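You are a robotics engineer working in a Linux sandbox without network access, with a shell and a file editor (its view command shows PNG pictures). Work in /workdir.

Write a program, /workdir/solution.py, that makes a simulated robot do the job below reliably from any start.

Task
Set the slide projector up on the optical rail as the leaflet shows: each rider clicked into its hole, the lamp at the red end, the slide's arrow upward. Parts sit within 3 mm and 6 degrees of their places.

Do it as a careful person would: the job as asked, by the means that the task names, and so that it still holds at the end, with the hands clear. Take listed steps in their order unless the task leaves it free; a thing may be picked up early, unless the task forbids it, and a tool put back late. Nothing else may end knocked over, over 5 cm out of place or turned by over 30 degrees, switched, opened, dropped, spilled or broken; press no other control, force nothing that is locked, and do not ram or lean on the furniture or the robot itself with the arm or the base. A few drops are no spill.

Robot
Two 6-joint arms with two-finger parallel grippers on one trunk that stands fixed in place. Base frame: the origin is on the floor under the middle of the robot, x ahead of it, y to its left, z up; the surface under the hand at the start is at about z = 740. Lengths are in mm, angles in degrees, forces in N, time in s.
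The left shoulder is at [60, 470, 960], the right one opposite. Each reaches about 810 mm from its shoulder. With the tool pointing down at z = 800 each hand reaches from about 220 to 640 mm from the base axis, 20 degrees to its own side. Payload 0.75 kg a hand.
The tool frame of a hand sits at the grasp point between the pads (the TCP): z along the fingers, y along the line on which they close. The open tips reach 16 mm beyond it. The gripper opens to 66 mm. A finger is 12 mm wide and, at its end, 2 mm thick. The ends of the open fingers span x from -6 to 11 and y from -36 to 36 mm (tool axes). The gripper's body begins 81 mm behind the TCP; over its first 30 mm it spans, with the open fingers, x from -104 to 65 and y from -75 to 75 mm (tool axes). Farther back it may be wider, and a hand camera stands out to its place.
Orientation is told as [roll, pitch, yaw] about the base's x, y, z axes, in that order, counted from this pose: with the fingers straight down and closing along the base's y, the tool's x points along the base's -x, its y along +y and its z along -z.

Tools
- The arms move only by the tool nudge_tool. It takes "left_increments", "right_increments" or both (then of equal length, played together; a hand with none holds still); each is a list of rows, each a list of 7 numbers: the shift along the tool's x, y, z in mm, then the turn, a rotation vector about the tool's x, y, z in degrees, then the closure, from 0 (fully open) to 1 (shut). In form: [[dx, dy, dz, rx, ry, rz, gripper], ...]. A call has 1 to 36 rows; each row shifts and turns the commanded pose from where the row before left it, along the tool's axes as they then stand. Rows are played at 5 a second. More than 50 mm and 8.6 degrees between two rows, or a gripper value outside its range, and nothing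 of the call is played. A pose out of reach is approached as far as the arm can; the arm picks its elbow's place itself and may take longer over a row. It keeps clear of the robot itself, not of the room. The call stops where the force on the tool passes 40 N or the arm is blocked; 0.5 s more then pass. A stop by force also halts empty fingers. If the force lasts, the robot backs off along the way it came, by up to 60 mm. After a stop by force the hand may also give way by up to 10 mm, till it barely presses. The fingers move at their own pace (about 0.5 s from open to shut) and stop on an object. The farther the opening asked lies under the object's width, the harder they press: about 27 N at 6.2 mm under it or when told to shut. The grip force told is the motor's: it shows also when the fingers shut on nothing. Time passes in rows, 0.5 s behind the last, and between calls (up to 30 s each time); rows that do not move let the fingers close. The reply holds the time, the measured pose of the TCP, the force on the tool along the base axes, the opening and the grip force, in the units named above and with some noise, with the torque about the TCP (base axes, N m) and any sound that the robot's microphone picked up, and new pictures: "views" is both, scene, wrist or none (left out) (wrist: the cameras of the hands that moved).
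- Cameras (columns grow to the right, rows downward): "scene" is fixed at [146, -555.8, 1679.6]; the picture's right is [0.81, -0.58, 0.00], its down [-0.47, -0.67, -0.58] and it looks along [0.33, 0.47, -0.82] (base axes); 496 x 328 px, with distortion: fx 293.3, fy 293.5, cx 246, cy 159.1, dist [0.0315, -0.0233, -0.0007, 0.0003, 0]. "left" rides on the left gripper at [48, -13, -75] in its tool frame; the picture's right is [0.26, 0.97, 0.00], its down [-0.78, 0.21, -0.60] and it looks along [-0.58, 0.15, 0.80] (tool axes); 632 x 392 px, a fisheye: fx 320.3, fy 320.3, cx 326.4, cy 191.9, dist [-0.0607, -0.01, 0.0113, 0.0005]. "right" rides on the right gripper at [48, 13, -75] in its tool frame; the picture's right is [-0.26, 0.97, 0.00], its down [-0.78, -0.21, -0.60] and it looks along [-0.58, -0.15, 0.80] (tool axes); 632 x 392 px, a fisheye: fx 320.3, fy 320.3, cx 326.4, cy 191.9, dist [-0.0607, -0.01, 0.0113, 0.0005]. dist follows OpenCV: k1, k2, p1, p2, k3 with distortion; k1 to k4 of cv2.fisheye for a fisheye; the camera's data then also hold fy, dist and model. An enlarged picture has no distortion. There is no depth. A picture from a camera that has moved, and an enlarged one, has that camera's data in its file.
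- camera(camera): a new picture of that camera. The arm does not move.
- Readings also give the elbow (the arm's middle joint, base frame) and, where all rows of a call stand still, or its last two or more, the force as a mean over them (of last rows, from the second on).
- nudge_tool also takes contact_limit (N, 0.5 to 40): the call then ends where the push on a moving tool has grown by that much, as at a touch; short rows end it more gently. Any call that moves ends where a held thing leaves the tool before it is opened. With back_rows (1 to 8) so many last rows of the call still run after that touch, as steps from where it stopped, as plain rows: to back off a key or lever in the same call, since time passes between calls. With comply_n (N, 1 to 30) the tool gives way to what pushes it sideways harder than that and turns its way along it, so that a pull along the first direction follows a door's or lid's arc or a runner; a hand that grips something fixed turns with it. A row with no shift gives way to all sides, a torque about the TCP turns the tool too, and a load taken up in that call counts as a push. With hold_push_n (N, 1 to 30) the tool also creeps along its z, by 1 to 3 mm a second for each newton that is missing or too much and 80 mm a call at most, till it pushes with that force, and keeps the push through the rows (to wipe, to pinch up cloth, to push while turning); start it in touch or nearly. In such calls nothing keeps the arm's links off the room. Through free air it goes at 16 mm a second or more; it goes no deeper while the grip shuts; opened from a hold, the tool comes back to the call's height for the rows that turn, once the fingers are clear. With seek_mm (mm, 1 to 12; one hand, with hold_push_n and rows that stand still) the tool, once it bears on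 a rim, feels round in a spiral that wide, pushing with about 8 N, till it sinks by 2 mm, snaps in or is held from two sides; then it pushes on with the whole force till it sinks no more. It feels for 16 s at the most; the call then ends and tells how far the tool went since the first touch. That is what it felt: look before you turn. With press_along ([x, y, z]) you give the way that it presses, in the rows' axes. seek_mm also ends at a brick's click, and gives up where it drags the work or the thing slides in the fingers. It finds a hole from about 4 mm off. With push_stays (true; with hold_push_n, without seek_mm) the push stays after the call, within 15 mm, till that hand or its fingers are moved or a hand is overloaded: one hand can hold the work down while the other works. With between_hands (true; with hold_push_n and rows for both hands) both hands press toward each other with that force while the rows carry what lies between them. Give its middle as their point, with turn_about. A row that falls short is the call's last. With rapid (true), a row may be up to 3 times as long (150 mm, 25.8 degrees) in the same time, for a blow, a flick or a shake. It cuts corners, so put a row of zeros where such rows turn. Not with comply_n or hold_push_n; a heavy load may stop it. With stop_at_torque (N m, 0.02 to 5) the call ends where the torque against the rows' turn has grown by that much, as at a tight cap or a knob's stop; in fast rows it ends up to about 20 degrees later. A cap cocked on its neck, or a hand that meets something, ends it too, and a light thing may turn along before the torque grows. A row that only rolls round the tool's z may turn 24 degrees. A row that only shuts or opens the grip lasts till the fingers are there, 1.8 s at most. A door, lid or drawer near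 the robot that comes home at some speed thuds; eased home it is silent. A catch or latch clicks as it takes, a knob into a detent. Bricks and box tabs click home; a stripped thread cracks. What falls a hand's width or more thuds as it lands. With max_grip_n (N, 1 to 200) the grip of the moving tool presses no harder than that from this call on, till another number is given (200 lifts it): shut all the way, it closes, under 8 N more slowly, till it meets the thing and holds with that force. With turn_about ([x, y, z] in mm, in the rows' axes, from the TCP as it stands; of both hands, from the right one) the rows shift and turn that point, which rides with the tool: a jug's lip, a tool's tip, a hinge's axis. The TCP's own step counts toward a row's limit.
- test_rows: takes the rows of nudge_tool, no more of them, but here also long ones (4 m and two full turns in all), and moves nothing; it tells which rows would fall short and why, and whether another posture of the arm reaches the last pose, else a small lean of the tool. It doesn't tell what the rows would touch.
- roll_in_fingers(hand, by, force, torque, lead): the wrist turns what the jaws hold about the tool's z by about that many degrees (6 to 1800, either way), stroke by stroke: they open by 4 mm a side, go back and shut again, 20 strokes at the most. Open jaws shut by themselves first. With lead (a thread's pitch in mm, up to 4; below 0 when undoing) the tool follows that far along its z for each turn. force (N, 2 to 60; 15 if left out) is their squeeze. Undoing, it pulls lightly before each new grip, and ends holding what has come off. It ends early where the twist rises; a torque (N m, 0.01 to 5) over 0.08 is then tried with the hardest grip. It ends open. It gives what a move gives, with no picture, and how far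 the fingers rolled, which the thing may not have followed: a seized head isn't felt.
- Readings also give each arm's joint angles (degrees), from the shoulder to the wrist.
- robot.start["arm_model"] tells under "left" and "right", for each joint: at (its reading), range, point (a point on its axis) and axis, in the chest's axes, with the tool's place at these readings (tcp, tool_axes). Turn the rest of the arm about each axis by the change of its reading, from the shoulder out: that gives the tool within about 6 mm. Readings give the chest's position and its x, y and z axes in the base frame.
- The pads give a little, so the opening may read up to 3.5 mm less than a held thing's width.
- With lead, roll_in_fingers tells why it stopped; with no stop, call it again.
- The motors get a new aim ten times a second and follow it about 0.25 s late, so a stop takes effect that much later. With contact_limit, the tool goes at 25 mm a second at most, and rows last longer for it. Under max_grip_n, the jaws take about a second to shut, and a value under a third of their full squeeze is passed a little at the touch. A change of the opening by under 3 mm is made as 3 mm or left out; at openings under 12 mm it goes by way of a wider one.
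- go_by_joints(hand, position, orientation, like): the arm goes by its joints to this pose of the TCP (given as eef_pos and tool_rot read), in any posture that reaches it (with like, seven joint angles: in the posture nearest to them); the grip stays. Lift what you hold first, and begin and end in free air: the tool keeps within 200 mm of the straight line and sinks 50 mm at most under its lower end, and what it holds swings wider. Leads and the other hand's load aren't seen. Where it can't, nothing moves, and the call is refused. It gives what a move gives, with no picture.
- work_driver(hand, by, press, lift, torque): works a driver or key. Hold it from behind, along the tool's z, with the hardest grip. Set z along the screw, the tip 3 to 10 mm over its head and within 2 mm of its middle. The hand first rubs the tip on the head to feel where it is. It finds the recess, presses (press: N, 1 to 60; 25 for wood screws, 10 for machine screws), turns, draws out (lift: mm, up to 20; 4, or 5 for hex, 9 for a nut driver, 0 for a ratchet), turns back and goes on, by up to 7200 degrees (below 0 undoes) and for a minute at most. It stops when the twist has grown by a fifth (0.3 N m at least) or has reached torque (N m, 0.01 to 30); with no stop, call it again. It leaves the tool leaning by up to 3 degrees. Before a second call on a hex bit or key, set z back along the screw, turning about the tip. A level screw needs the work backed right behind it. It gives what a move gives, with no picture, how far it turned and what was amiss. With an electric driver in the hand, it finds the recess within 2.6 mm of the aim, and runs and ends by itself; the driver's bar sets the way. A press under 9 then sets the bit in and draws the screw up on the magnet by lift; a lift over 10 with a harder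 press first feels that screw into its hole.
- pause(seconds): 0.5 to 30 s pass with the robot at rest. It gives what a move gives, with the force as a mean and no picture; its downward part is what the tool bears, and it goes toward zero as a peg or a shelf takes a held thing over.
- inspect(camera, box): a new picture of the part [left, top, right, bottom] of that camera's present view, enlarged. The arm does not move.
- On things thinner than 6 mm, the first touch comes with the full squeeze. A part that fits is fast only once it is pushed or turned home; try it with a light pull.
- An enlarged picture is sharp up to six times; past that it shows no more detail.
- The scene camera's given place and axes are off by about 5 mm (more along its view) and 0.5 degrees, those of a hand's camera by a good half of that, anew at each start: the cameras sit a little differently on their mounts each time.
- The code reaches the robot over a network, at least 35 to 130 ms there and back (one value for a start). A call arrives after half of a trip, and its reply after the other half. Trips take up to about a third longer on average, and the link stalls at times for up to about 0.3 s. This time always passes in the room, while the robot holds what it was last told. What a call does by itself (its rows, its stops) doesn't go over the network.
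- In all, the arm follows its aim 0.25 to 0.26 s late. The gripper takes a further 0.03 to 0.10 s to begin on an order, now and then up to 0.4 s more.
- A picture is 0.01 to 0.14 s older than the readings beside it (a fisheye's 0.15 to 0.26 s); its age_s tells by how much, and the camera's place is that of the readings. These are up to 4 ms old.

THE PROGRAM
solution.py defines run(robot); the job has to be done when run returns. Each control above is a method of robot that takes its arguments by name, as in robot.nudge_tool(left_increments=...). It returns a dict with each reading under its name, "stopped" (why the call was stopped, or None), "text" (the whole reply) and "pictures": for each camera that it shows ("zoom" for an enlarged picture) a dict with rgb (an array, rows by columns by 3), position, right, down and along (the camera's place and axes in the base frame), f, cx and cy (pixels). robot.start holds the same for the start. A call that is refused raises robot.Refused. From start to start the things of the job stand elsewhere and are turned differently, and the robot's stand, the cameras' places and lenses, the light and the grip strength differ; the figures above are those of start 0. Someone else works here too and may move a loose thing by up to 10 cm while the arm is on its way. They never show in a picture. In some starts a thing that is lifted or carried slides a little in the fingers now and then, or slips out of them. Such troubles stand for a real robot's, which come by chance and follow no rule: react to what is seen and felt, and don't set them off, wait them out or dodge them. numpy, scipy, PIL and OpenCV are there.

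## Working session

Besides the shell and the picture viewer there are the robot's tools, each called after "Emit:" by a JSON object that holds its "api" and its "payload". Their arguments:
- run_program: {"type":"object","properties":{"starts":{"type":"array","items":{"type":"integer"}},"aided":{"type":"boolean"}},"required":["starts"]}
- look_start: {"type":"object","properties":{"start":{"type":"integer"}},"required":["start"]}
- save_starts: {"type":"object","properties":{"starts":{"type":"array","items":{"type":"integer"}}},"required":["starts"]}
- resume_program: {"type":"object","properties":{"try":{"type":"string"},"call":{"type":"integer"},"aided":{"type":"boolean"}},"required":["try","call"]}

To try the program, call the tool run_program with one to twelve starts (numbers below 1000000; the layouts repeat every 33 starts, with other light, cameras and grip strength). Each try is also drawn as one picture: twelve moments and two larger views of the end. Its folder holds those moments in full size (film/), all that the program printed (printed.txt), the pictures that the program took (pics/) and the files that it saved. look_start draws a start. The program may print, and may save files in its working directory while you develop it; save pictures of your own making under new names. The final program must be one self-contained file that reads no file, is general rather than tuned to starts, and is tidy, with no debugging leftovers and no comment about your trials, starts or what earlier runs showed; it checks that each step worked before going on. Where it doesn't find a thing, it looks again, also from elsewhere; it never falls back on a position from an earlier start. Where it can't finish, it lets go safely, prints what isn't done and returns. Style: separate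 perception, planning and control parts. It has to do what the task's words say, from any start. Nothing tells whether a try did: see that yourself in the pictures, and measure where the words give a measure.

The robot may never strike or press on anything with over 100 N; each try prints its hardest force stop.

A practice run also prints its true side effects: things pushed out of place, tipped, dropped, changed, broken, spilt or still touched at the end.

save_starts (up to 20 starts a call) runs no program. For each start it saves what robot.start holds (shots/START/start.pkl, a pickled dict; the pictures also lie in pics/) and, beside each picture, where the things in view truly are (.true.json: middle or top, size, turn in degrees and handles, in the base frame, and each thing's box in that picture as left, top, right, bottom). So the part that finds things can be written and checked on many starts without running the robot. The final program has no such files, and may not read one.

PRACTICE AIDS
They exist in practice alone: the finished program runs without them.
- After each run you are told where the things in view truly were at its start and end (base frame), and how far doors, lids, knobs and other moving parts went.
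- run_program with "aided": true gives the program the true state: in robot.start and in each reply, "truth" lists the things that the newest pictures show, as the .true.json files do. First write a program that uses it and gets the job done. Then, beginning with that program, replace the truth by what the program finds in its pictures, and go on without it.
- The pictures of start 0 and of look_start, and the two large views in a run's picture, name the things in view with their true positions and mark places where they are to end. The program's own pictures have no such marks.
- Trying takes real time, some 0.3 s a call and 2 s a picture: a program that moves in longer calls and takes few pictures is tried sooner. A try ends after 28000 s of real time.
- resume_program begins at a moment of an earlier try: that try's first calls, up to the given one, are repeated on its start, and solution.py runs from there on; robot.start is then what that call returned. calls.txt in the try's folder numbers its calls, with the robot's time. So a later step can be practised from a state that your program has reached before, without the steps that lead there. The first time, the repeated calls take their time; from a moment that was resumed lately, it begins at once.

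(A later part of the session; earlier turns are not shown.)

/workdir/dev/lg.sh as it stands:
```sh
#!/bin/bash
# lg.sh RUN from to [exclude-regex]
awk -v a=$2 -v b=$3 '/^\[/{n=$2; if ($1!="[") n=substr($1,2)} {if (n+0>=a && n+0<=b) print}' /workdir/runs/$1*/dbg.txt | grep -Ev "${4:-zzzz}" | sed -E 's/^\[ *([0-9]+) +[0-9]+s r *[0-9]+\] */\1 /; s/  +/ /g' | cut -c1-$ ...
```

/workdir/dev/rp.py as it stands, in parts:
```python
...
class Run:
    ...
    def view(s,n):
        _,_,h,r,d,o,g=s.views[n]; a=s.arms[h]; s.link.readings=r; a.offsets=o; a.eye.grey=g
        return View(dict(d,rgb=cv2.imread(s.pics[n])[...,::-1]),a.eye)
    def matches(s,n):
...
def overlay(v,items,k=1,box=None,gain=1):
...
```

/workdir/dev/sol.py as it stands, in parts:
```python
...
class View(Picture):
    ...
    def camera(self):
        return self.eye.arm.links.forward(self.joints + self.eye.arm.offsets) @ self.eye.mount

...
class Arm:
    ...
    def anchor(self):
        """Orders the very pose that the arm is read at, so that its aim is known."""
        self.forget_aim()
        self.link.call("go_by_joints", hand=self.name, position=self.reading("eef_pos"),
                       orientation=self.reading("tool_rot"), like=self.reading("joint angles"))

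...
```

```bash
cd /workdir/dev; ./lg.sh 026_start132 621 660 'travel|fingers' | cut -c1-120;  ./lg.sh 026_start132 345 402 'travel|fingers' | cut -c1-120
```

```text
621 match #621 assembly sup 0.80 n 211 [-0.5 -0.4 0.6 -0.3 0.1 -0.4]
621 match #621 assembly sup 0.75 n 54 [ 0. -0.1 0.3 0.1 0.1 -0.4]
621 match #621 screen sup 0.93 n 54 col 0.89 [-0. 0.3 -1.7 -0. -0. 1. ]
621 PUT screen [ 357.6 -238.8 835.4] tilt 0 screen at station 5 [-0. 0.3 -0.8 -0. -0. 1. ] gap -0.8
621 SEATED screen at station 5 gap -0.8 
621 plan yellow filter [571.8 433.1 772.3] 2.2 left pinch 0 slant 15 q [ -1 42 77 17 61 -94] -> yellow filter at station
626 match #626 yellow filter sup 0.78 n 59 col 0.83 [ 0.5 -1.1 0.3 0.6 -1.1 -0.2]
628 inch z815.7 [0.2 1.6 0.2] F [-7.1 0. 0.5]
629 inch z803.1 [0.5 1.1 0. ] F [1.6 0.1 3. ]
630 inch z794.4 [ 0.1 -1.1 0.6] F [0.1 0.9 1.8]
631 inch z789.5 [ 0.3 -0.4 0.3] F [-1.5 0.1 1.6]
632 gripped 49.0 pad [-4.4 -0.2 42.3]
633 inch z756.2 [-3.2 -0.6 -3.8] F [-1.5 0.3 -1.6]
634 inch z764.8 [ 2.3 -1. 1. ] F [-2.4 0.3 -3.7]
635 inch z773.5 [-3.4 -0.8 -3.1] F [10.2 0.5 -2. ]
636 match #636 yellow filter sup 0.68 n 69 col 0.88 [-0.9 -0.7 0.2 -0.4 1.1 0.3]
636 plan yellow filter [570.9 432. 795.5] held 1.7 left pinch 0 slant 14 q [ -1 41 74 15 66 -92] -> yellow filter at sta
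638 match #638 yellow filter sup 0.74 n 69 col 0.95 [-0.2 0.2 -0.5 0.3 -0.3 -0.1]
638 match #638 assembly sup 0.74 n 521 [-0.6 0.8 0.5 0. -0.1 -0.4]
638 match #638 assembly sup 0.93 n 55 [-1. 0.5 -0.3 0. -1.2 0.3]
640 match #640 yellow filter sup 0.71 n 69 col 0.89 [ 0.2 -0.2 0.6 -0.3 0.1 0.1]
640 match #640 assembly sup 0.49 n 59 [-0.7 1.4 0.2 0.3 -0.2 0.2]
641 inch z866.4 [-9.1 -5.7 4.9] F [-9.2 6.9 16. ]
642 inch z863.2 [-7.3 -8.9 7.6] F [-9. 4.5 19.4]
643 inch z861.4 [-5.5 -8.5 9.4] F [-3.6 -6.7 22.1]
644 inch z860.4 [ 9. 10.6 -10.1] F [-1. -5.7 11.1]
645 inch z851.2 [ 16.7 15.3 -10.7] F [-5.4 4.6 -0.6]
645 offer IN [16.7 15.3 17.8] F [-5.4 4.6 -0.6] spot [ 9. 10.6 27.6]
646 inch z833.5 [-1.8 2.6 -0.9] F [ 2.4 -1.9 1.1]
647 inch z825.6 [ 2.1 -1.9 5. ] F [-5.1 7.4 -0.6]
648 inch z823.5 [-3.5 -0.2 -0.2] F [ 4.9 -7.9 1.3]
649 lean 8 [356. 21.1 823.3] F [ 3.2 -6.1 5.5]
650 lean 2 [355.4 22.2 823.4] F [ 5.9 -8.9 3. ]
650 home True [-5.5 1.7 0.7] F [ 5.9 -8.9 3. ]
652 heard: thud
653 match #653 assembly sup 0.71 n 438 [ 0.2 0.2 -0.4 0.4 -0.7 0.2]
653 match #653 assembly sup 0.58 n 83 [ 2.2 0.2 -0.4 -2.2 -2. -0.9]
653 match #653 yellow filter sup 0.47 n 29 col 0.01 [ 0.6 2.1 -2.4 -3.4 2. 4.4]
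653 TROUBLE the yellow filter at station 1 is not in its seat
655 recognise #655 yellow filter 0.16 [392.1 53.8 749.5] tilt 74
655 recognise #655 yellow filter 0.25 [335.8 38.9 792.4] tilt 19
655 recognise #655 yellow filter 0.23 [370.3 15. 821.2] tilt 14
655 match #655 yellow filter sup 0.51 n 49 col 0.00 [ 9.5 4.7 2.2 -2. 5.2 -1.7]
657 recognise #657 yellow filter 0.21 [354.9 45.2 764.3] tilt 2
657 recognise #657 yellow filter 0.00 [395.1 17.9 793. ] tilt 0
657 recognise #657 yellow filter 0.21 [369.7 24.4 823.3] tilt 9
657 match #657 yellow filter sup 0.42 n 40 col 0.01 [-5.9 7.7 0.3 -1.7 1.1 8.9]
345 inch z775.2 [1.1 0.6 1.2] F [ 0.3 -0.3 1.9]
346 inch z772.0 [0.5 0.1 1. ] F [-2.9 -2. 3.9]
347 inch z769.6 [ 0.5 -0.2 0.5] F [-2.8 -4. 5.1]
347 offer IN [ 0.5 -0.2 7. ] F [-2.8 -4. 5.1] spot [0.5 0.1 9.8]
348 lean 13.05 [ 356.9 -238.5 770.1] F [-0.4 -0.5 5. ]
349 lean 21.75 [ 356.6 -238.5 769.2] F [5.5 3.3 7.8]
350 lean 34.0 [ 357.1 -238.8 767.8] F [ 4.7 3.9 18.9]
351 lean 34.0 [ 356.9 -238.8 767.3] F [ 4.4 2.4 20.9]
352 lean 38.86 [ 356.6 -239.1 765. ] F [ 7. 4.4 20.5]
353 lean 38.86 [ 356.7 -238.7 763.4] F [ 3.4 3.9 26. ]
354 lean 2 [ 357.9 -237.7 763.9] F [ 1. 2. -5.8]
354 home True [1.7 0.5 0.8] F [ 1. 2. -5.8]
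355 heard: snap
357 match #357 assembly sup 0.96 n 37 [-0.4 2.5 0.4 -0.1 0.1 0.3]
357 match #357 assembly sup 0.94 n 43 [ 0. 0. 0. -0. 0. 0.1]
357 match #357 rider sup 0.87 n 77 col 0.77 [-0. 0. 0.5 2. -0.4 -0.4]
357 PUT rider [ 357.1 -237.7 783.1] tilt 2 rider at station 5 [-0. 0. 0. 2. -0.4 -0.4] gap 0.8
357 SEATED rider at station 5 gap 0.8 
357 press rider at station 5 gap 0.8 right pinch 2 slant 11 q [ 34 25 105 7 59 -150]
361 match #361 rider sup 0.90 n 76 col 0.69 [ 1. 0.5 0.2 2.3 -0.4 -0.5]
363 inch z833.2 [ 1. -0.2 2.6] F [ 0.6 -0.3 1.8]
364 inch z819.2 [ 0.3 -0.4 1.7] F [1.2 0.9 2. ]
365 inch z809.2 [ 0.7 0.2 -0.9] F [-1.3 -0.8 1.9]
366 inch z804.2 [0.9 0.2 1.2] F [-1.4 -0.2 1.4]
367 inch z800.2 [2.6 0.4 2. ] F [ 3.9 0.3 13.3]
368 lean 14.4 [ 359.4 -238. 802. ] F [0.7 1.2 8.3]
369 lean 24.0 [ 359.4 -238.1 802.1] F [ 1.6 1.1 16.8]
370 lean 36.32 [ 359.6 -238.3 802. ] F [ 2.3 1.7 30. ]
371 lean 2 [ 359.3 -238.1 801.9] F [ 0.1 -1.3 -2.1]
374 match #374 assembly sup 0.91 n 64 [ 1. 0.3 0.1 -0.1 0.2 0.2]
374 match #374 assembly sup 0.93 n 56 [ 0. -0.1 -0.2 -0. 0.1 -0. ]
374 match #374 rider sup 0.88 n 74 col 0.72 [-0.1 0.1 0. 0.4 -0. -0.7]
374 PUT rider [ 358. -238.7 782.7] tilt 0 rider at station 5 [-0.1 0.1 0. 0.4 -0. -0.7] gap 0.4
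374 SEATED rider at station 5 gap 0.4 
374 press rider at station 5 gap 0.4 right pinch 2 slant 11 q [ 34 25 105 7 59 -150]
376 match #376 rider sup 0.90 n 74 col 0.71 [ 0.1 0.1 0. 0.3 0.3 -0.6]
378 inch z832.7 [-5.5 -4.7 -9.3] F [ 1. -0.1 2. ]
379 inch z818.7 [ 2.3 0.9 -1.2] F [-4.6 -2.7 0.4]
380 inch z808.7 [-2.4 -2.5 0. ] F [1. 1.6 1.5]
381 inch z803.7 [2.1 1.5 0.5] F [-3.5 -2.9 0.6]
382 inch z799.7 [1.4 0.8 2.5] F [5.3 2.1 6.4]
383 lean 15.75 [ 359.3 -238.2 802.2] F [0.1 0.4 8.9]
384 lean 26.25 [ 359.5 -238.3 802.2] F [ 0.2 0.7 18.8]
385 lean 39.47 [ 359.6 -238.5 802.1] F [ 1.6 1.5 33. ]
386 lean 2 [ 359.6 -238.7 801.7] F [-0.3 -0.6 -3.3]
389 match #389 assembly sup 0.90 n 63 [-0. 0. 0.1 -0.1 0.3 0. ]
389 match #389 assembly sup 0.92 n 57 [ 0. -0. -0.1 -0. 0.1 -0. ]
389 match #389 rider sup 0.88 n 74 col 0.67 [-0.1 0.1 0.2 0.4 0. -0.8]
389 PUT rider [ 358. -238.6 782.7] tilt 0 rider at station 5 [-0.1 0.1 0. 0.4 0. -0.8] gap 0.4
389 SEATED rider at station 5 gap 0.4 
389 press rider at station 5 gap 0.4 right pinch 2 slant 11 q [ 34 25 105 7 59 -150]
391 match #391 rider sup 0.90 n 74 col 0.67 [ 0.1 0.2 0.2 0.3 0.3 -0.7]
393 inch z832.8 [-6.1 -4.2 -7.7] F [1.6 0.9 2. ]
394 inch z818.8 [ 1.2 1.1 -2. ] F [-4.5 -3.2 -0.1]
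395 inch z808.8 [-0.9 -1.7 0.7] F [1.9 1.3 2.3]
396 inch z803.8 [1.7 0.5 0.4] F [-4.4 -3.5 1.2]
397 inch z799.8 [0.1 0.1 2.3] F [4.8 2.9 6.2]
398 lean 16.2 [ 358.2 -238.9 802.1] F [3.6 3.1 8.9]
399 lean 27.0 [ 358.2 -239. 802.1] F [ 1.7 2.1 17.3]
400 lean 41.0 [ 358.3 -239.1 802. ] F [ 1.6 2. 30.9]
401 STOP stopped in row 2 (right hand): the force on the tool passed its limit at 42 N (the reading ('right', [33.1, 22.
401 TROUBLE the right arm was stopped: stopped in row 2 (right hand): the force on the tool passed its limit at 42 N (th
```

```bash
cd /workdir/dev
python3 ov.py 026_start132 638,640,-640,653 0.8 2; ./lg.sh 026_start132 636 645
```

```text
636 match #636 yellow filter sup 0.68 n 69 col 0.88 [-0.9 -0.7 0.2 -0.4 1.1 0.3]
636 plan yellow filter [570.9 432. 795.5] held 1.7 left pinch 0 slant 14 q [ -1 41 74 15 66 -92] -> yellow filter at station 1 left pinch 0 slant 14 q
637 travel [-4.3 6. -1.4] 0.5 slack [0.03, 0.73, 0.52]
638 match #638 yellow filter sup 0.74 n 69 col 0.95 [-0.2 0.2 -0.5 0.3 -0.3 -0.1]
638 match #638 assembly sup 0.74 n 521 [-0.6 0.8 0.5 0. -0.1 -0.4]
638 match #638 assembly sup 0.93 n 55 [-1. 0.5 -0.3 0. -1.2 0.3]
639 travel [-8.2 1.3 -2.6] 0.9 slack [0.03, 0.73, 0.52]
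640 match #640 yellow filter sup 0.71 n 69 col 0.89 [ 0.2 -0.2 0.6 -0.3 0.1 0.1]
640 match #640 assembly sup 0.49 n 59 [-0.7 1.4 0.2 0.3 -0.2 0.2]
641 inch z866.4 [-9.1 -5.7 4.9] F [-9.2 6.9 16. ]
642 inch z863.2 [-7.3 -8.9 7.6] F [-9. 4.5 19.4]
643 inch z861.4 [-5.5 -8.5 9.4] F [-3.6 -6.7 22.1]
644 inch z860.4 [ 9. 10.6 -10.1] F [-1. -5.7 11.1]
645 inch z851.2 [ 16.7 15.3 -10.7] F [-5.4 4.6 -0.6]
645 offer IN [16.7 15.3 17.8] F [-5.4 4.6 -0.6] spot [ 9. 10.6 27.6]
```

View /workdir/tmp/a.png

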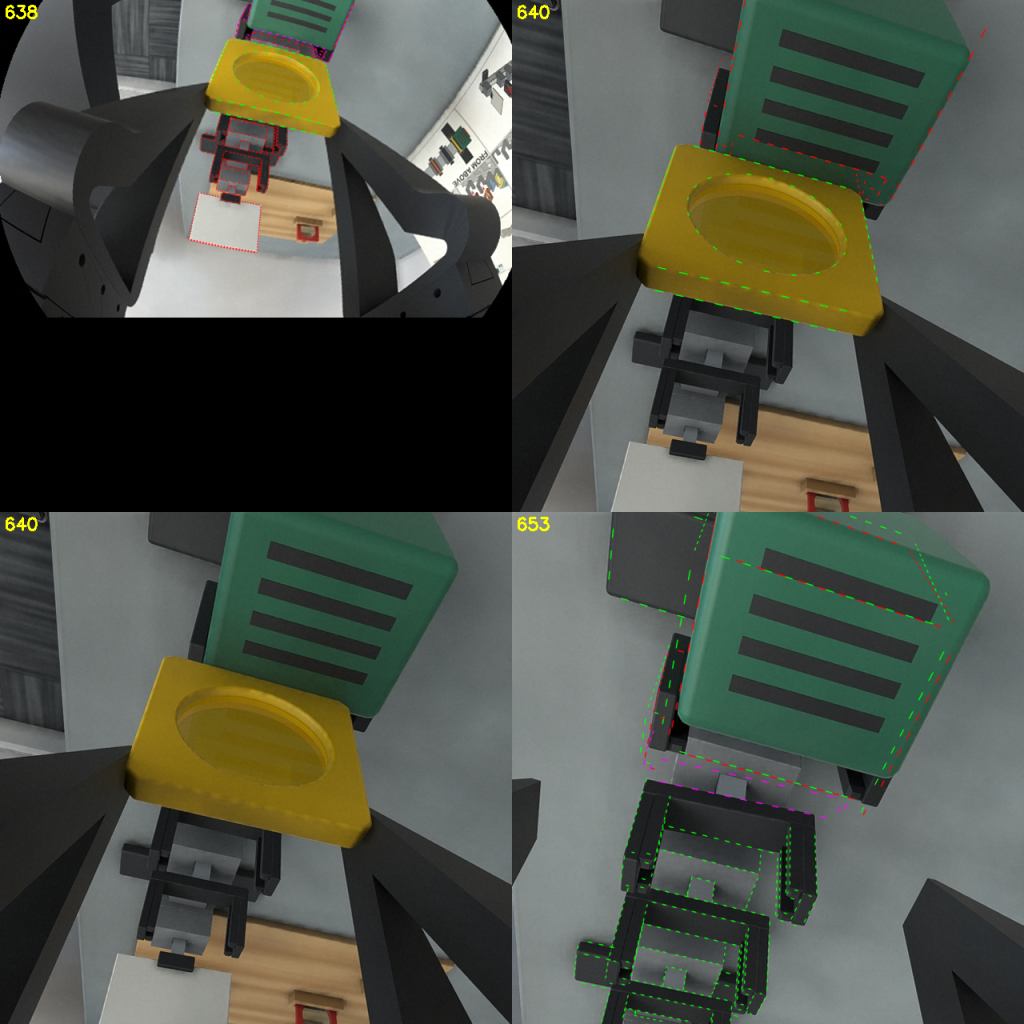

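```bash
cd /workdir/dev; cat > t28.py <<'P'
from rp import *
R=Run('026_start132')
v=R.view(638); m=R.matches(638); a=overlay(v,[(x.shape,x.fit,x.others) for x in (m[0],m[2])],4,(220,0,470,200),1.5)
print(m[2].fit[:3,3],m[0].fit[:3,3],v.camera[:3,3])
v=R.view(640); m2=R.matches(640); b=overlay(v,[(x.shape,x.fit,x.others) for x in m2]+[(m[1].shape,m[1].fit,[(m2[0].shape,m2[0].fit)])],1,None,1.5)
print(m2[1].fit[:3,3],m2[0].fit[:3,3],v.camera[:3,3], R.views[640][4].get('age_s'),R.views[638][4].get('age_s'))
print(R.views[638][3]['left_ft_force'],R.views[640][3]['left_ft_force'],R.views[638][3]['left_joint angles'],R.views[640][3]['left_joint angles'])
b=cv2.resize(b,(800,800)); cv2.imwrite('../tmp/a.png',np.hstack([a,b]))
P
python3 t28.py; sed -n 636,643p ../runs/026_start132/calls.txt | cut -c1-300
```

```text
[359.48  19.8  822.47] [353.21  24.21 885.34] [ 340.97   82.06 1002.46]
[360.84  20.46 822.69] [350.6   21.53 872.39] [338.    82.26 987.36] 0.2 0.179
[0.7, -0.8, 1.5] [2.2, -5.4, 8.6] [53.6, 30.5, 0.0, 69.6, 11.3, 69.2, -41.6] [53.6, 30.1, 0.0, 73.0, 12.6, 64.9, -42.4]
636 870.8 s inspect
637 877.0 s nudge_tool
638 877.1 s camera
639 880.2 s nudge_tool
640 880.2 s inspect
641 881.6 s nudge_tool
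642 882.4 s nudge_tool
643 883.3 s nudge_tool
```

View /workdir/tmp/a.png

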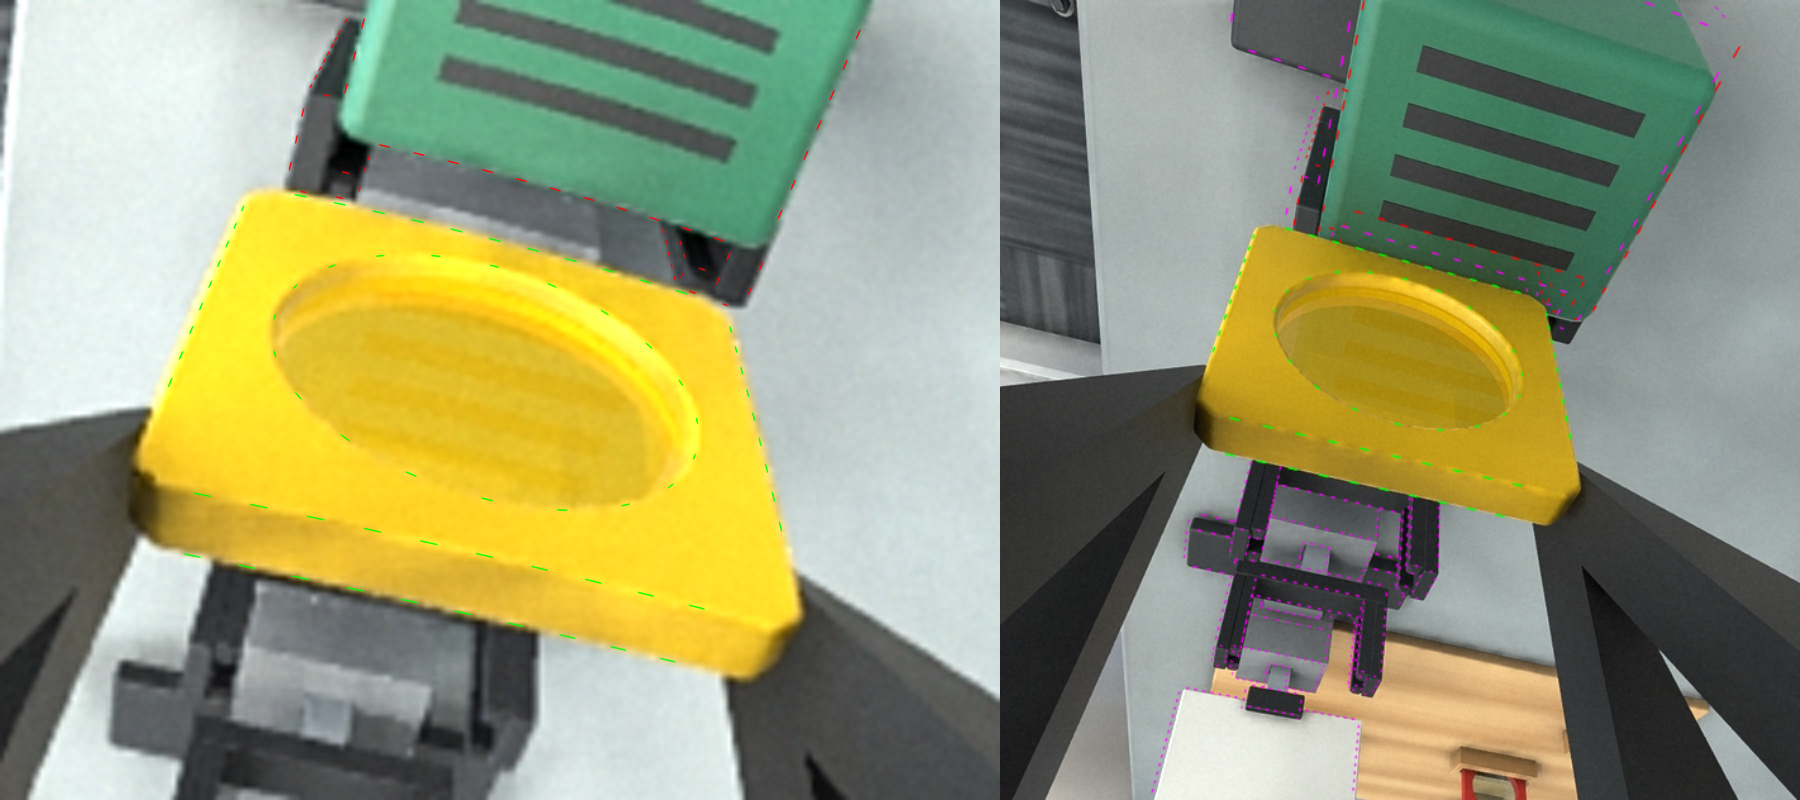

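```bash
cd /workdir/dev; for s in 132 133 134 135 137 138 139 140 142 143 145 155; do echo -n "$s: "; grep -E "offer|SEATED" ../runs/026_start$s/dbg.txt | sed -E 's/.*offer MISS.*/M/; s/.*offer IN.*/I/; s/.*SEATED (...).* gap ([-0-9.]+) *(c?).*/\1\2\3 /' | tr -d '\n'; echo; done; ./lg.sh 026_start132 563 620 'fingers' | cut -c1-110
```

```text
132: Irid0.8c Irid0.3c Irid0.7c Irid-0.5c Irid0.8 rid0.4 rid0.4 Ilam-0.5 Ihol0.0 Ihol-0.1 Ihol-0.9 MMIscr-0.8 IIblu1.0 Isli1.6 Ired1.3 
133: Irid0.6c Irid-0.3c Irid-1.1c Irid-0.2c Irid-0.6c Ilam0.4 Ihol0.3 Ihol-0.3 Ihol-0.9 Iscr-0.0 Iyel1.5 Iblu1.2 Isli1.2 Ired1.5 
134: Irid1.3c Irid-0.5c IIrid-0.1c Irid-1.5c Irid-0.7c Ilam-0.2 Ihol0.8 Ihol-0.5 Ihol-1.2 Iscr-3.0 Iyel1.5 Iblu1.5 Isli2.3 sli1.4 Ired1.7 
135: Irid0.9c Irid-0.0c Irid-0.4c Irid-0.4c IIrid0.5c Ilam0.6 Ihol0.7 Ihol-0.8 Ihol-0.4 Iscr-0.2 Iyel1.6 Iblu1.0 Isli1.1 Ired1.3 
137: IIrid0.9c IIrid-0.5c Irid0.0c Irid-0.3c Irid-0.1c Ilam-0.9 Ihol0.0 Ihol-1.5 Ihol-0.7 Iscr-0.2 Iyel1.9 Iblu1.5 Isli1.2 Ired1.1 
138: Irid0.9c Irid0.1c Irid0.3c Irid-0.7c Irid-0.3c Ilam-0.3 Ihol-0.3 Ihol-0.1 MIhol-1.1 Iscr-0.7 Iyel0.4 Iblu0.8 Isli1.6 Ired1.5 
139: Irid0.6c Irid0.8c Irid-0.6c Irid-0.5c Irid0.4c MIlam0.3 Ilam-0.4 Ihol-0.1 Ihol-0.4 Ihol0.3 MIscr-0.8 Iblu1.7 Iyel2.3 yel2.1 yel1.7 Iblu1.2 Isli1.4 Ired1.3 
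140: Irid1.2c Irid0.1c Irid-0.6c Irid-0.3c Irid0.5c Ilam-0.1 Ihol0.0 Ihol-0.1 Ihol-0.9 Iscr-1.0 Iblu2.0 Iyel1.4 Iblu1.4 Isli1.4 Ired1.7 
142: Irid0.9c Irid-0.6c Irid0.1c Irid-0.7c Irid0.1c Ilam-0.1 Ilam-0.5 Ihol-0.3 Ihol0.3 Ihol-0.1 MMIscr-0.7 Iyel1.7 Iblu1.5 Isli1.3 Ired1.0 
143: Irid0.9c Irid-0.6c Irid-0.5c Irid0.3 rid0.3c Irid-0.1c Ilam-0.7 Ihol0.7 Ihol0.3 MMMMMMMMMMMMIhol-0.5 Iscr-0.9 Iyel1.5 Iblu1.2 Isli1.5 Ired1.6 
145: Irid-0.1c Irid-0.0c Irid-0.1c Irid0.3c Irid-1.8c Ilam-0.4 MIhol0.3 Ihol-0.7 MMIhol-0.6 Iscr0.9 Iyel1.0 Iblu0.9 Isli1.2 Ired1.5 
155: Irid0.4c Irid0.1c Irid-0.0c Irid-0.2c Irid0.5c MMIhol-0.7 Ihol-0.5 Ihol-0.7 Iscr-0.7 Iblu0.8 Isli1.2 Ired1.1 MMIlam0.6 Ilam-0.4 
563 travel [ 4.7 -0.1 6.8] 1.1 slack [0.12, 0.62, 0.37]
565 travel [ 3.5 -0.4 8.6] 1.1 slack [0.12, 0.62, 0.37]
566 match #566 screen sup 0.96 n 83 col 0.91 [-0.2 1.8 -0.3 0.1 0.1 -0.1]
567 travel [2.4 1.3 8.5] 1.1 slack [0.12, 0.62, 0.37]
568 inch z852.3 [ 0.2 -1.3 0.6] F [ 1.6 -0.1 3.1]
569 inch z839.4 [-0.4 -0.4 1.4] F [-1.5 -0.3 1.2]
570 inch z830.4 [-0.3 0.9 -2.1] F [-4.7 0.3 1.7]
571 inch z825.5 [-0.9 0.7 -0.5] F [-5.4 0.4 1.5]
572 gripped 3.0 pad [-0.7 -0.9 77.4]
573 inch z756.0 [ 0.4 0. -0.9] F [-5.1 0.7 -0.5]
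574 inch z764.7 [-1. 0.1 -4.2] F [ 6.5 0. -3.4]
575 inch z773.3 [ 1.4 -0.1 -0.4] F [ 0. 0.4 -3.8]
576 match #576 screen sup 0.75 n 65 col 0.87 [-0.9 -0.8 2.4 0.1 -0.1 0. ]
576 plan screen [ 568.2 -478. 831.3] held 0.0 right pinch 0 slant 6 q [-1 33 79 1 62 0] -> screen at station 5
577 travel [0.5 1. 4.1] 0.5 slack [0.13, 0.62, 0.39]
578 match #578 screen sup 0.77 n 51 col 0.89 [ 0.2 -0.6 1.6 0. -0.1 -0.4]
578 match #578 assembly sup 0.65 n 385 [1. 0.4 0.9 0.1 0.2 0.3]
578 match #578 assembly sup 0.66 n 28 [-0.3 -0.5 0.6 0. 0. 0.1]
579 travel [-0.6 1.5 5.4] 0.9 slack [0.13, 0.62, 0.39]
580 match #580 screen sup 0.82 n 63 col 0.88 [-0.3 0.5 -0.1 0.2 0.3 -0.3]
580 match #580 assembly sup 0.73 n 38 [-0.5 0.3 0.2 0. 0.1 -0.3]
581 inch z815.8 [ 0.1 -1.1 0.4] F [0.8 1.4 3.2]
582 inch z810.7 [ 0.4 -0.2 -0.5] F [-0.9 -0.9 2. ]
583 inch z807.6 [-0.2 -0.9 -0.1] F [-2.4 -1.9 1.2]
584 inch z806.2 [-0.5 -0.7 0.4] F [-2.6 -2.8 1.2]
585 inch z805.4 [ 0.2 0.3 -0.2] F [-2.5 -1.4 0.9]
586 inch z800.7 [2.4 2.4 3.1] F [ 0.1 1.3 10.3]
586 offer MISS [ 2.4 2.4 21.9] F [ 0.1 1.3 10.3] spot [ 2.4 2.4 21.9]
587 inch z815.8 [ 1. 0.2 -1.5] F [-2.6 -2. -1.4]
588 inch z832.8 [ 0.8 -0.3 -2.2] F [ 0.6 -0.4 -4. ]
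589 travel [ 0.7 -0.3 5.3] 0.5 slack [0.15, 0.66, 0.51]
590 match #590 screen sup 0.82 n 62 col 0.88 [ 0.1 -0.2 -0.1 -0.2 -0.2 0.3]
590 match #590 assembly sup 0.71 n 42 [-0.4 -0. 0.1 -0. 0.1 -0.2]
590 probe [0. 0.] [[-2.5369966183687325, 2.4094052073611465]]
591 inch z815.9 [0.2 1.2 0.8] F [1.1 0.7 2. ]
592 inch z810.8 [-1. 0. -1.3] F [-4.1 -2.3 0. ]
593 inch z807.3 [1.2 0.8 1.3] F [-4.3 -2.8 -0.4]
594 inch z806.1 [-0.4 -0.7 -0.8] F [ 4.2 4.2 -1.3]
595 inch z805.0 [-0.9 -0.9 -0.6] F [ 2.6 2.9 -0.9]
596 inch z804.5 [-0.3 -0.3 0. ] F [ 2.1 2. -1.1]
597 inch z800.0 [1. 0.8 3.8] F [-5.1 -3.7 6.3]
597 offer MISS [ 1. 0.8 21.8] F [-5.1 -3.7 6.3] spot [ 1. 0.8 21.8]
598 inch z815.8 [3.2 1.9 0. ] F [-1. -1.1 -3.6]
599 inch z832.8 [-2. -0.7 -3.6] F [ 1.7 1.5 -2.9]
600 travel [ 1.3 -1.7 4. ] 0.4 slack [0.18, 0.66, 0.49]
601 match #601 screen sup 0.83 n 63 col 0.87 [-0. -0.1 -0.1 -0.1 0.1 -0.2]
601 match #601 assembly sup 0.74 n 41 [ 0.4 -0.2 -0.1 0. 0.1 0. ]
601 probe [ 0.5 -0.5] [[-2.5369966183687325, 2.4094052073611465], [-1.0127760377505979, 0.9954598125848975]]
602 inch z815.2 [ 0.8 -0.1 1. ] F [1.3 0.8 2.9]
603 inch z810.4 [-0.2 0.1 -0.8] F [-2.2 -1.9 0.6]
604 inch z807.3 [0.4 0.6 1.1] F [-1.2 -2.2 1.4]
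605 inch z806.0 [-0.6 1.4 1.7] F [-3.5 -2.5 -0.2]
606 inch z805.3 [ 1. -0.6 2. ] F [-3.8 -3.4 -0.9]
607 inch z804.9 [0.3 0.4 2.8] F [-2.4 -2. -1.6]
608 inch z803.3 [-1.5 -1. 0.5] F [3.5 1.6 3.4]
609 inch z799.3 [ 0.9 0.5 -0.4] F [-1.7 -2. 1.4]
610 inch z796.5 [0.6 0.1 0.6] F [-3.5 -3.6 0.2]
610 offer IN [ 0.6 0.1 15.1] F [-3.5 -3.6 0.2] spot [ 0.9 0.5 16.8]
611 inch z790.1 [0.7 0.5 1.3] F [2.2 0.8 2.2]
612 inch z784.4 [0.6 0.2 0.3] F [0. 0. 1.8]
613 inch z781.0 [0.8 0.6 2.8] F [-4.5 -3. 8.6]
614 lean 8 [ 357.8 -238.5 783.7] F [1.8 1.5 3.9]
615 lean 10 [ 357.9 -238.5 783.7] F [-0.7 -0.4 3.5]
616 lean 12 [ 357.9 -238.6 783.7] F [0.7 1.1 8. ]
617 lean 14 [ 357.8 -239.2 783.7] F [1.9 0.5 7.4]
618 lean 2 [ 357.6 -239. 783.6] F [-1.5 0. -2.3]
618 home True [0.7 0.3 1.7] F [-1.5 0. -2.3]
620 travel [ 3.1 -0.6 5.5] 1.2 slack [0.18, 0.64, 0.53]
```

```bash
cd /workdir/dev; grep -nE "plan holder|TROUBLE" ../runs/026_start143/dbg.txt | cut -c1-200; a=$(grep "plan holder.*held.*station 4" ../runs/026_start143/dbg.txt | head -1 | cut -c2-5); ./lg.sh 026_start143 $((a-14)) $((a+175)) 'fingers|inch|travel' | cut -c1-110
```

```text
420:[ 335  467s r 557] TROUBLE the lamp is not where it was
466:[ 366  504s r 598] plan holder [553.7 292.4 784.3]  1.2 left pinch 3 slant 7 q [ 18  37  82   8  59 -75] -> holder at station 2  left pinch 3 slant 7 q [ 60  44  63   4  67 -31]
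467:[ 366  504s r 599] plan holder [554.  217.5 783.7]  1.2 left pinch 3 slant 7 q [ 26  42  72   7  63 -67] -> holder at station 2  left pinch 3 slant 7 q [ 60  44  63   4  67 -31]
484:[ 381  526s r 616] plan holder [555.2 290.  812.6] held 0.0 left pinch 3 slant 7 q [ 18  37  76   8  67 -74] -> holder at station 2  left pinch 3 slant 7 q [ 60  44  62   5  68 -31]
514:[ 401  547s r 645] plan holder [554.  217.5 783.7]  1.3 left pinch 3 slant 15 q [ 24  41  76  15  58 -74] -> holder at station 3  left pinch 3 slant 15 q [ 61  49  53   8  65 -31]
528:[ 413  561s r 656] plan holder [552.6 215.8 811.4] held 0.1 left pinch 3 slant 14 q [ 23  40  72  15  65 -72] -> holder at station 3  left pinch 3 slant 15 q [ 61  50  52   8  65 -31]
555:[ 430  579s r 680] plan holder [ 557.6 -319.9  783. ]  0.6 right pinch 0 slant 0 q [17 45 72  0 63 20] -> holder at station 4  right pinch 0 slant -0 q [48 29 94  0 57 48]
574:[ 447  601s r 697] plan holder [ 557.9 -320.2  809.6] held 0.5 right pinch 0 slant -2 q [16 44 67  0 70 19] -> holder at station 4  right pinch 0 slant -0 q [48 29 94  0 57 47]
669:[ 522  671s r 780] TROUBLE the holder at station 4 did not go in
670:[ 523  672s r 782] plan holder [ 363.5 -138.   856.1] held 0.5 right pinch 0 slant -2 q [47 26 89  1 66 47] -> holder at station 4  right pinch 0 slant -1 q [48 29 94  1 57 47]
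773:[ 606  748s r 874] TROUBLE the holder at station 4 did not go in
774:[ 607  749s r 876] plan holder [ 365.9 -132.6  867.6] held 0.5 right pinch 0 slant -2 q [47 27 86  1 69 47] -> holder at station 4  right pinch 0 slant -1 q [48 29 94  1 58 47]
437 match #437 holder sup 0.92 n 85 col 0.58 [ 0.8 -0.5 -0.1 -0.2 -0.2 0.3]
443 gripped 13.0 pad [-0.6 0.4 39.9]
447 match #447 holder sup 0.84 n 87 col 0.58 [-0.5 -0.2 0.7 -0.1 -0.2 0.1]
449 match #449 holder sup 0.86 n 81 col 0.62 [ 0. 0.1 -0.3 0.1 0.1 0. ]
449 match #449 assembly sup 0.66 n 685 [ 0.3 -0.3 0. -0.3 0.2 -0. ]
449 match #449 assembly sup 0.72 n 21 [0.3 4.7 0.7 0.1 0. 0.1]
451 match #451 holder sup 0.91 n 88 col 0.53 [-0. -0.1 0.2 -0.1 -0.1 -0. ]
451 match #451 assembly sup 0.54 n 29 [-0.6 0.7 0. 0.1 0. -0.5]
458 lean 9 [ 361.6 -134.9 797.9] F [1.9 1.2 8.1]
459 lean 12 [ 361.5 -135.1 797.9] F [0.9 0.5 8.9]
459 offer MISS [ 1.2 1. 18.6] F [0.9 0.5 8.9] spot [ 0.5 0. 18.6]
463 match #463 holder sup 0.90 n 89 col 0.56 [-0.2 0.2 -3.2 0.4 0.2 0.1]
463 match #463 assembly sup 0.65 n 30 [ 0.2 -0. 0. -0.1 0. -0.2]
463 probe [ 0. -1.] [[-0.08306019937413112, 0.4654236061073789]]
470 lean 9 [ 359.7 -135.5 797.8] F [3.5 3.6 8.1]
471 lean 12 [ 359.6 -135.6 797.8] F [2.9 2. 9.1]
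471 offer MISS [ 0.3 0.7 18.5] F [2.9 2. 9.1] spot [ 0.3 0.4 18.7]
475 match #475 holder sup 0.89 n 86 col 0.54 [ 0.2 0.3 -0.1 0.3 -0.2 0.1]
475 match #475 assembly sup 0.64 n 34 [ 0.2 -0.2 -0. -0.1 0. 0. ]
475 probe [1.5 0. ] [[-0.08306019937413112, 0.4654236061073789], [-0.4409222236860444, -0.7198525141797631]]
482 lean 9 [ 360.7 -137.5 798.2] F [2.7 1.6 5.2]
483 lean 12 [ 360.6 -137.5 798.1] F [3. 2.7 8.3]
483 offer MISS [ 0.6 0.5 18.8] F [3. 2.7 8.3] spot [-0.2 -0.5 19.1]
487 match #487 holder sup 0.91 n 81 col 0.68 [ 0.4 -0.4 0. -0.6 -0.5 0.1]
487 match #487 assembly sup 0.67 n 21 [-0.1 -0.2 -0. 0.1 0. -0.2]
487 probe [-1.2 1. ] [[-0.08306019937413112, 0.4654236061073789], [-0.4409222236860444, -0.7198525141797631], 
496 lean 9 [ 361. -134.6 797.9] F [6.4 4.9 8.2]
497 lean 12 [ 361. -134.7 797.9] F [3. 2.8 7.4]
497 offer MISS [ 0.2 0.3 18.6] F [3. 2.8 7.4] spot [-0.3 -0.2 18.7]
501 match #501 holder sup 0.91 n 82 col 0.61 [-0.1 0.1 0.1 0.1 0.2 -0.1]
501 match #501 assembly sup 0.63 n 29 [-0.2 1. 0.2 0.2 0. -0.2]
501 probe [0.8 1.8] [[-0.08306019937413112, 0.4654236061073789], [-0.4409222236860444, -0.7198525141797631], [
508 lean 9 [ 362.7 -136.6 798.2] F [2.6 4.2 7.8]
509 lean 12 [ 362.6 -136.6 798.1] F [3.6 3.5 9.8]
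509 offer MISS [-0. 0.3 18.7] F [3.6 3.5 9.8] spot [-3.5 -3.7 19. ]
513 match #513 holder sup 0.90 n 87 col 0.57 [-0.2 0.1 -0. 0.1 0.2 0. ]
513 match #513 assembly sup 0.57 n 24 [ 0.1 1.2 0.1 0.1 0.1 -0.1]
513 probe [0.8 1.8] [[-0.08306019937413112, 0.4654236061073789], [-0.4409222236860444, -0.7198525141797631], [
519 lean 9 [ 364.2 -137.3 797.7] F [5.5 4.6 7.3]
520 lean 12 [ 364.1 -137.3 797.7] F [2.9 1.9 9.3]
520 offer MISS [ 0.3 -0.3 18.2] F [2.9 1.9 9.3] spot [-0.5 -1.5 20.1]
522 TROUBLE the holder at station 4 did not go in
525 match #525 holder sup 0.86 n 80 col 0.65 [-0.1 0.1 -0.1 0.2 0.3 -0.1]
525 match #525 assembly sup 0.67 n 687 [-0. -0.1 0.2 -0.2 0.2 -0.1]
525 match #525 assembly sup 0.68 n 21 [0.4 3.8 0.5 0.1 0. 0.1]
527 match #527 holder sup 0.88 n 88 col 0.57 [-0.1 -0. 0.2 -0.1 0. -0.1]
527 match #527 assembly sup 0.65 n 24 [-0.5 1.5 0.2 0.2 -0.1 -0.3]
534 lean 9 [ 359.8 -135.3 797.8] F [2.4 1.6 6.9]
535 lean 12 [ 359.7 -135.4 797.7] F [ 0.5 0.7 10.1]
535 offer MISS [-0.1 0.8 18.2] F [ 0.5 0.7 10.1] spot [-0.9 -0.2 18.7]
539 match #539 holder sup 0.85 n 87 col 0.58 [-0.2 -0. 0.1 0.1 0.2 -0.1]
539 match #539 assembly sup 0.63 n 27 [-0.1 0. -0. 0. -0. -0.2]
539 probe [0. 0.8] [[0.1405383185763469, -0.8659451805264098]]
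550 lean 9 [ 362.4 -134.6 798. ] F [2.3 1.6 8.1]
551 lean 12 [ 362.4 -134.6 798. ] F [1.8 3. 8.7]
551 offer MISS [ 1.9 1.5 18.5] F [1.8 3. 8.7] spot [ 1.4 0.7 19.3]
555 match #555 holder sup 0.91 n 82 col 0.65 [ 0.6 -0.1 0. -0.3 -0.8 0.2]
555 match #555 assembly sup 0.61 n 29 [ 0.2 0.6 0.1 -0.1 -0. -0.1]
555 probe [0.5 0.5] [[0.1405383185763469, -0.8659451805264098], [-0.704068573931437, 2.131271443544165]]
561 lean 9 [ 362.1 -135.8 797.9] F [ 0.2 -0.6 4.1]
562 lean 12 [ 362.1 -135.9 798. ] F [1.7 1.8 6.8]
562 offer MISS [ 1.1 1. 18.4] F [1.7 1.8 6.8] spot [ 0. 0.1 19.6]
566 match #566 holder sup 0.93 n 87 col 0.57 [-0.2 -0. 0. -0. 0.2 -0. ]
566 match #566 assembly sup 0.65 n 24 [-0.1 0.9 0.1 0.1 0. -0.2]
566 probe [-1.5 -0.2] [[0.1405383185763469, -0.8659451805264098], [-0.704068573931437, 2.131271443544165], [0.
575 lean 9 [ 362.8 -132.4 797.8] F [1.7 2.3 6.6]
576 lean 12 [ 362.8 -132.5 797.8] F [2.1 2. 9. ]
576 offer MISS [ 1.7 2.2 18.1] F [2.1 2. 9. ] spot [ 0.3 1.1 19.4]
580 match #580 holder sup 0.89 n 86 col 0.55 [ 0. -0.1 0. -0.2 -0.1 0. ]
580 match #580 assembly sup 0.69 n 19 [ 0.1 1. 0.1 0. 0. -0.1]
580 probe [ 1.8 -0.2] [[0.1405383185763469, -0.8659451805264098], [-0.704068573931437, 2.131271443544165], [0.
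591 lean 9 [ 363.6 -136.9 797.9] F [4.2 4.4 8.2]
592 lean 12 [ 363.5 -136.9 797.9] F [3.2 2.9 8.5]
592 offer MISS [ 1.4 1.2 18. ] F [3.2 2.9 8.5] spot [ 1.1 1. 18.5]
596 match #596 holder sup 0.90 n 88 col 0.56 [-0.2 0.1 0.1 0.2 0.3 -0.1]
596 match #596 assembly sup 0.64 n 20 [-0.1 1.5 0.2 0.1 0. -0.1]
596 probe [-1. -1.] [[0.1405383185763469, -0.8659451805264098], [-0.704068573931437, 2.131271443544165], [0.35
603 lean 9 [ 363.7 -135.2 798. ] F [2.4 1.5 4.8]
604 lean 12 [ 363.6 -135.3 798. ] F [3. 1.7 7.3]
604 offer MISS [ 0.7 0. 18. ] F [3. 1.7 7.3] spot [-0. -0.5 19.1]
606 TROUBLE the holder at station 4 did not go in
609 match #609 holder sup 0.87 n 79 col 0.62 [ 0.1 -0. -0.2 -0. -0. 0. ]
609 match #609 assembly sup 0.68 n 676 [ 0.3 0.3 -0. -0.1 0.2 -0. ]
609 match #609 assembly sup 0.55 n 30 [ 0.1 -0.1 -0. 0. 0. -0.1]
611 match #611 holder sup 0.86 n 88 col 0.64 [-0. 0. 0.2 -0. -0. -0. ]
611 match #611 assembly sup 0.78 n 31 [-0.3 0.8 0.1 0.2 -0. 0. ]
618 lean 9 [ 355. -137. 793.1] F [ 2.6 1.6 -0.6]
618 offer IN [-0.4 -0.7 14.5] F [ 2.6 1.6 -0.6] spot [-1. -0.3 18.6]
622 lean 8 [ 355.2 -136.5 778. ] F [4.6 5.2 4.1]
```

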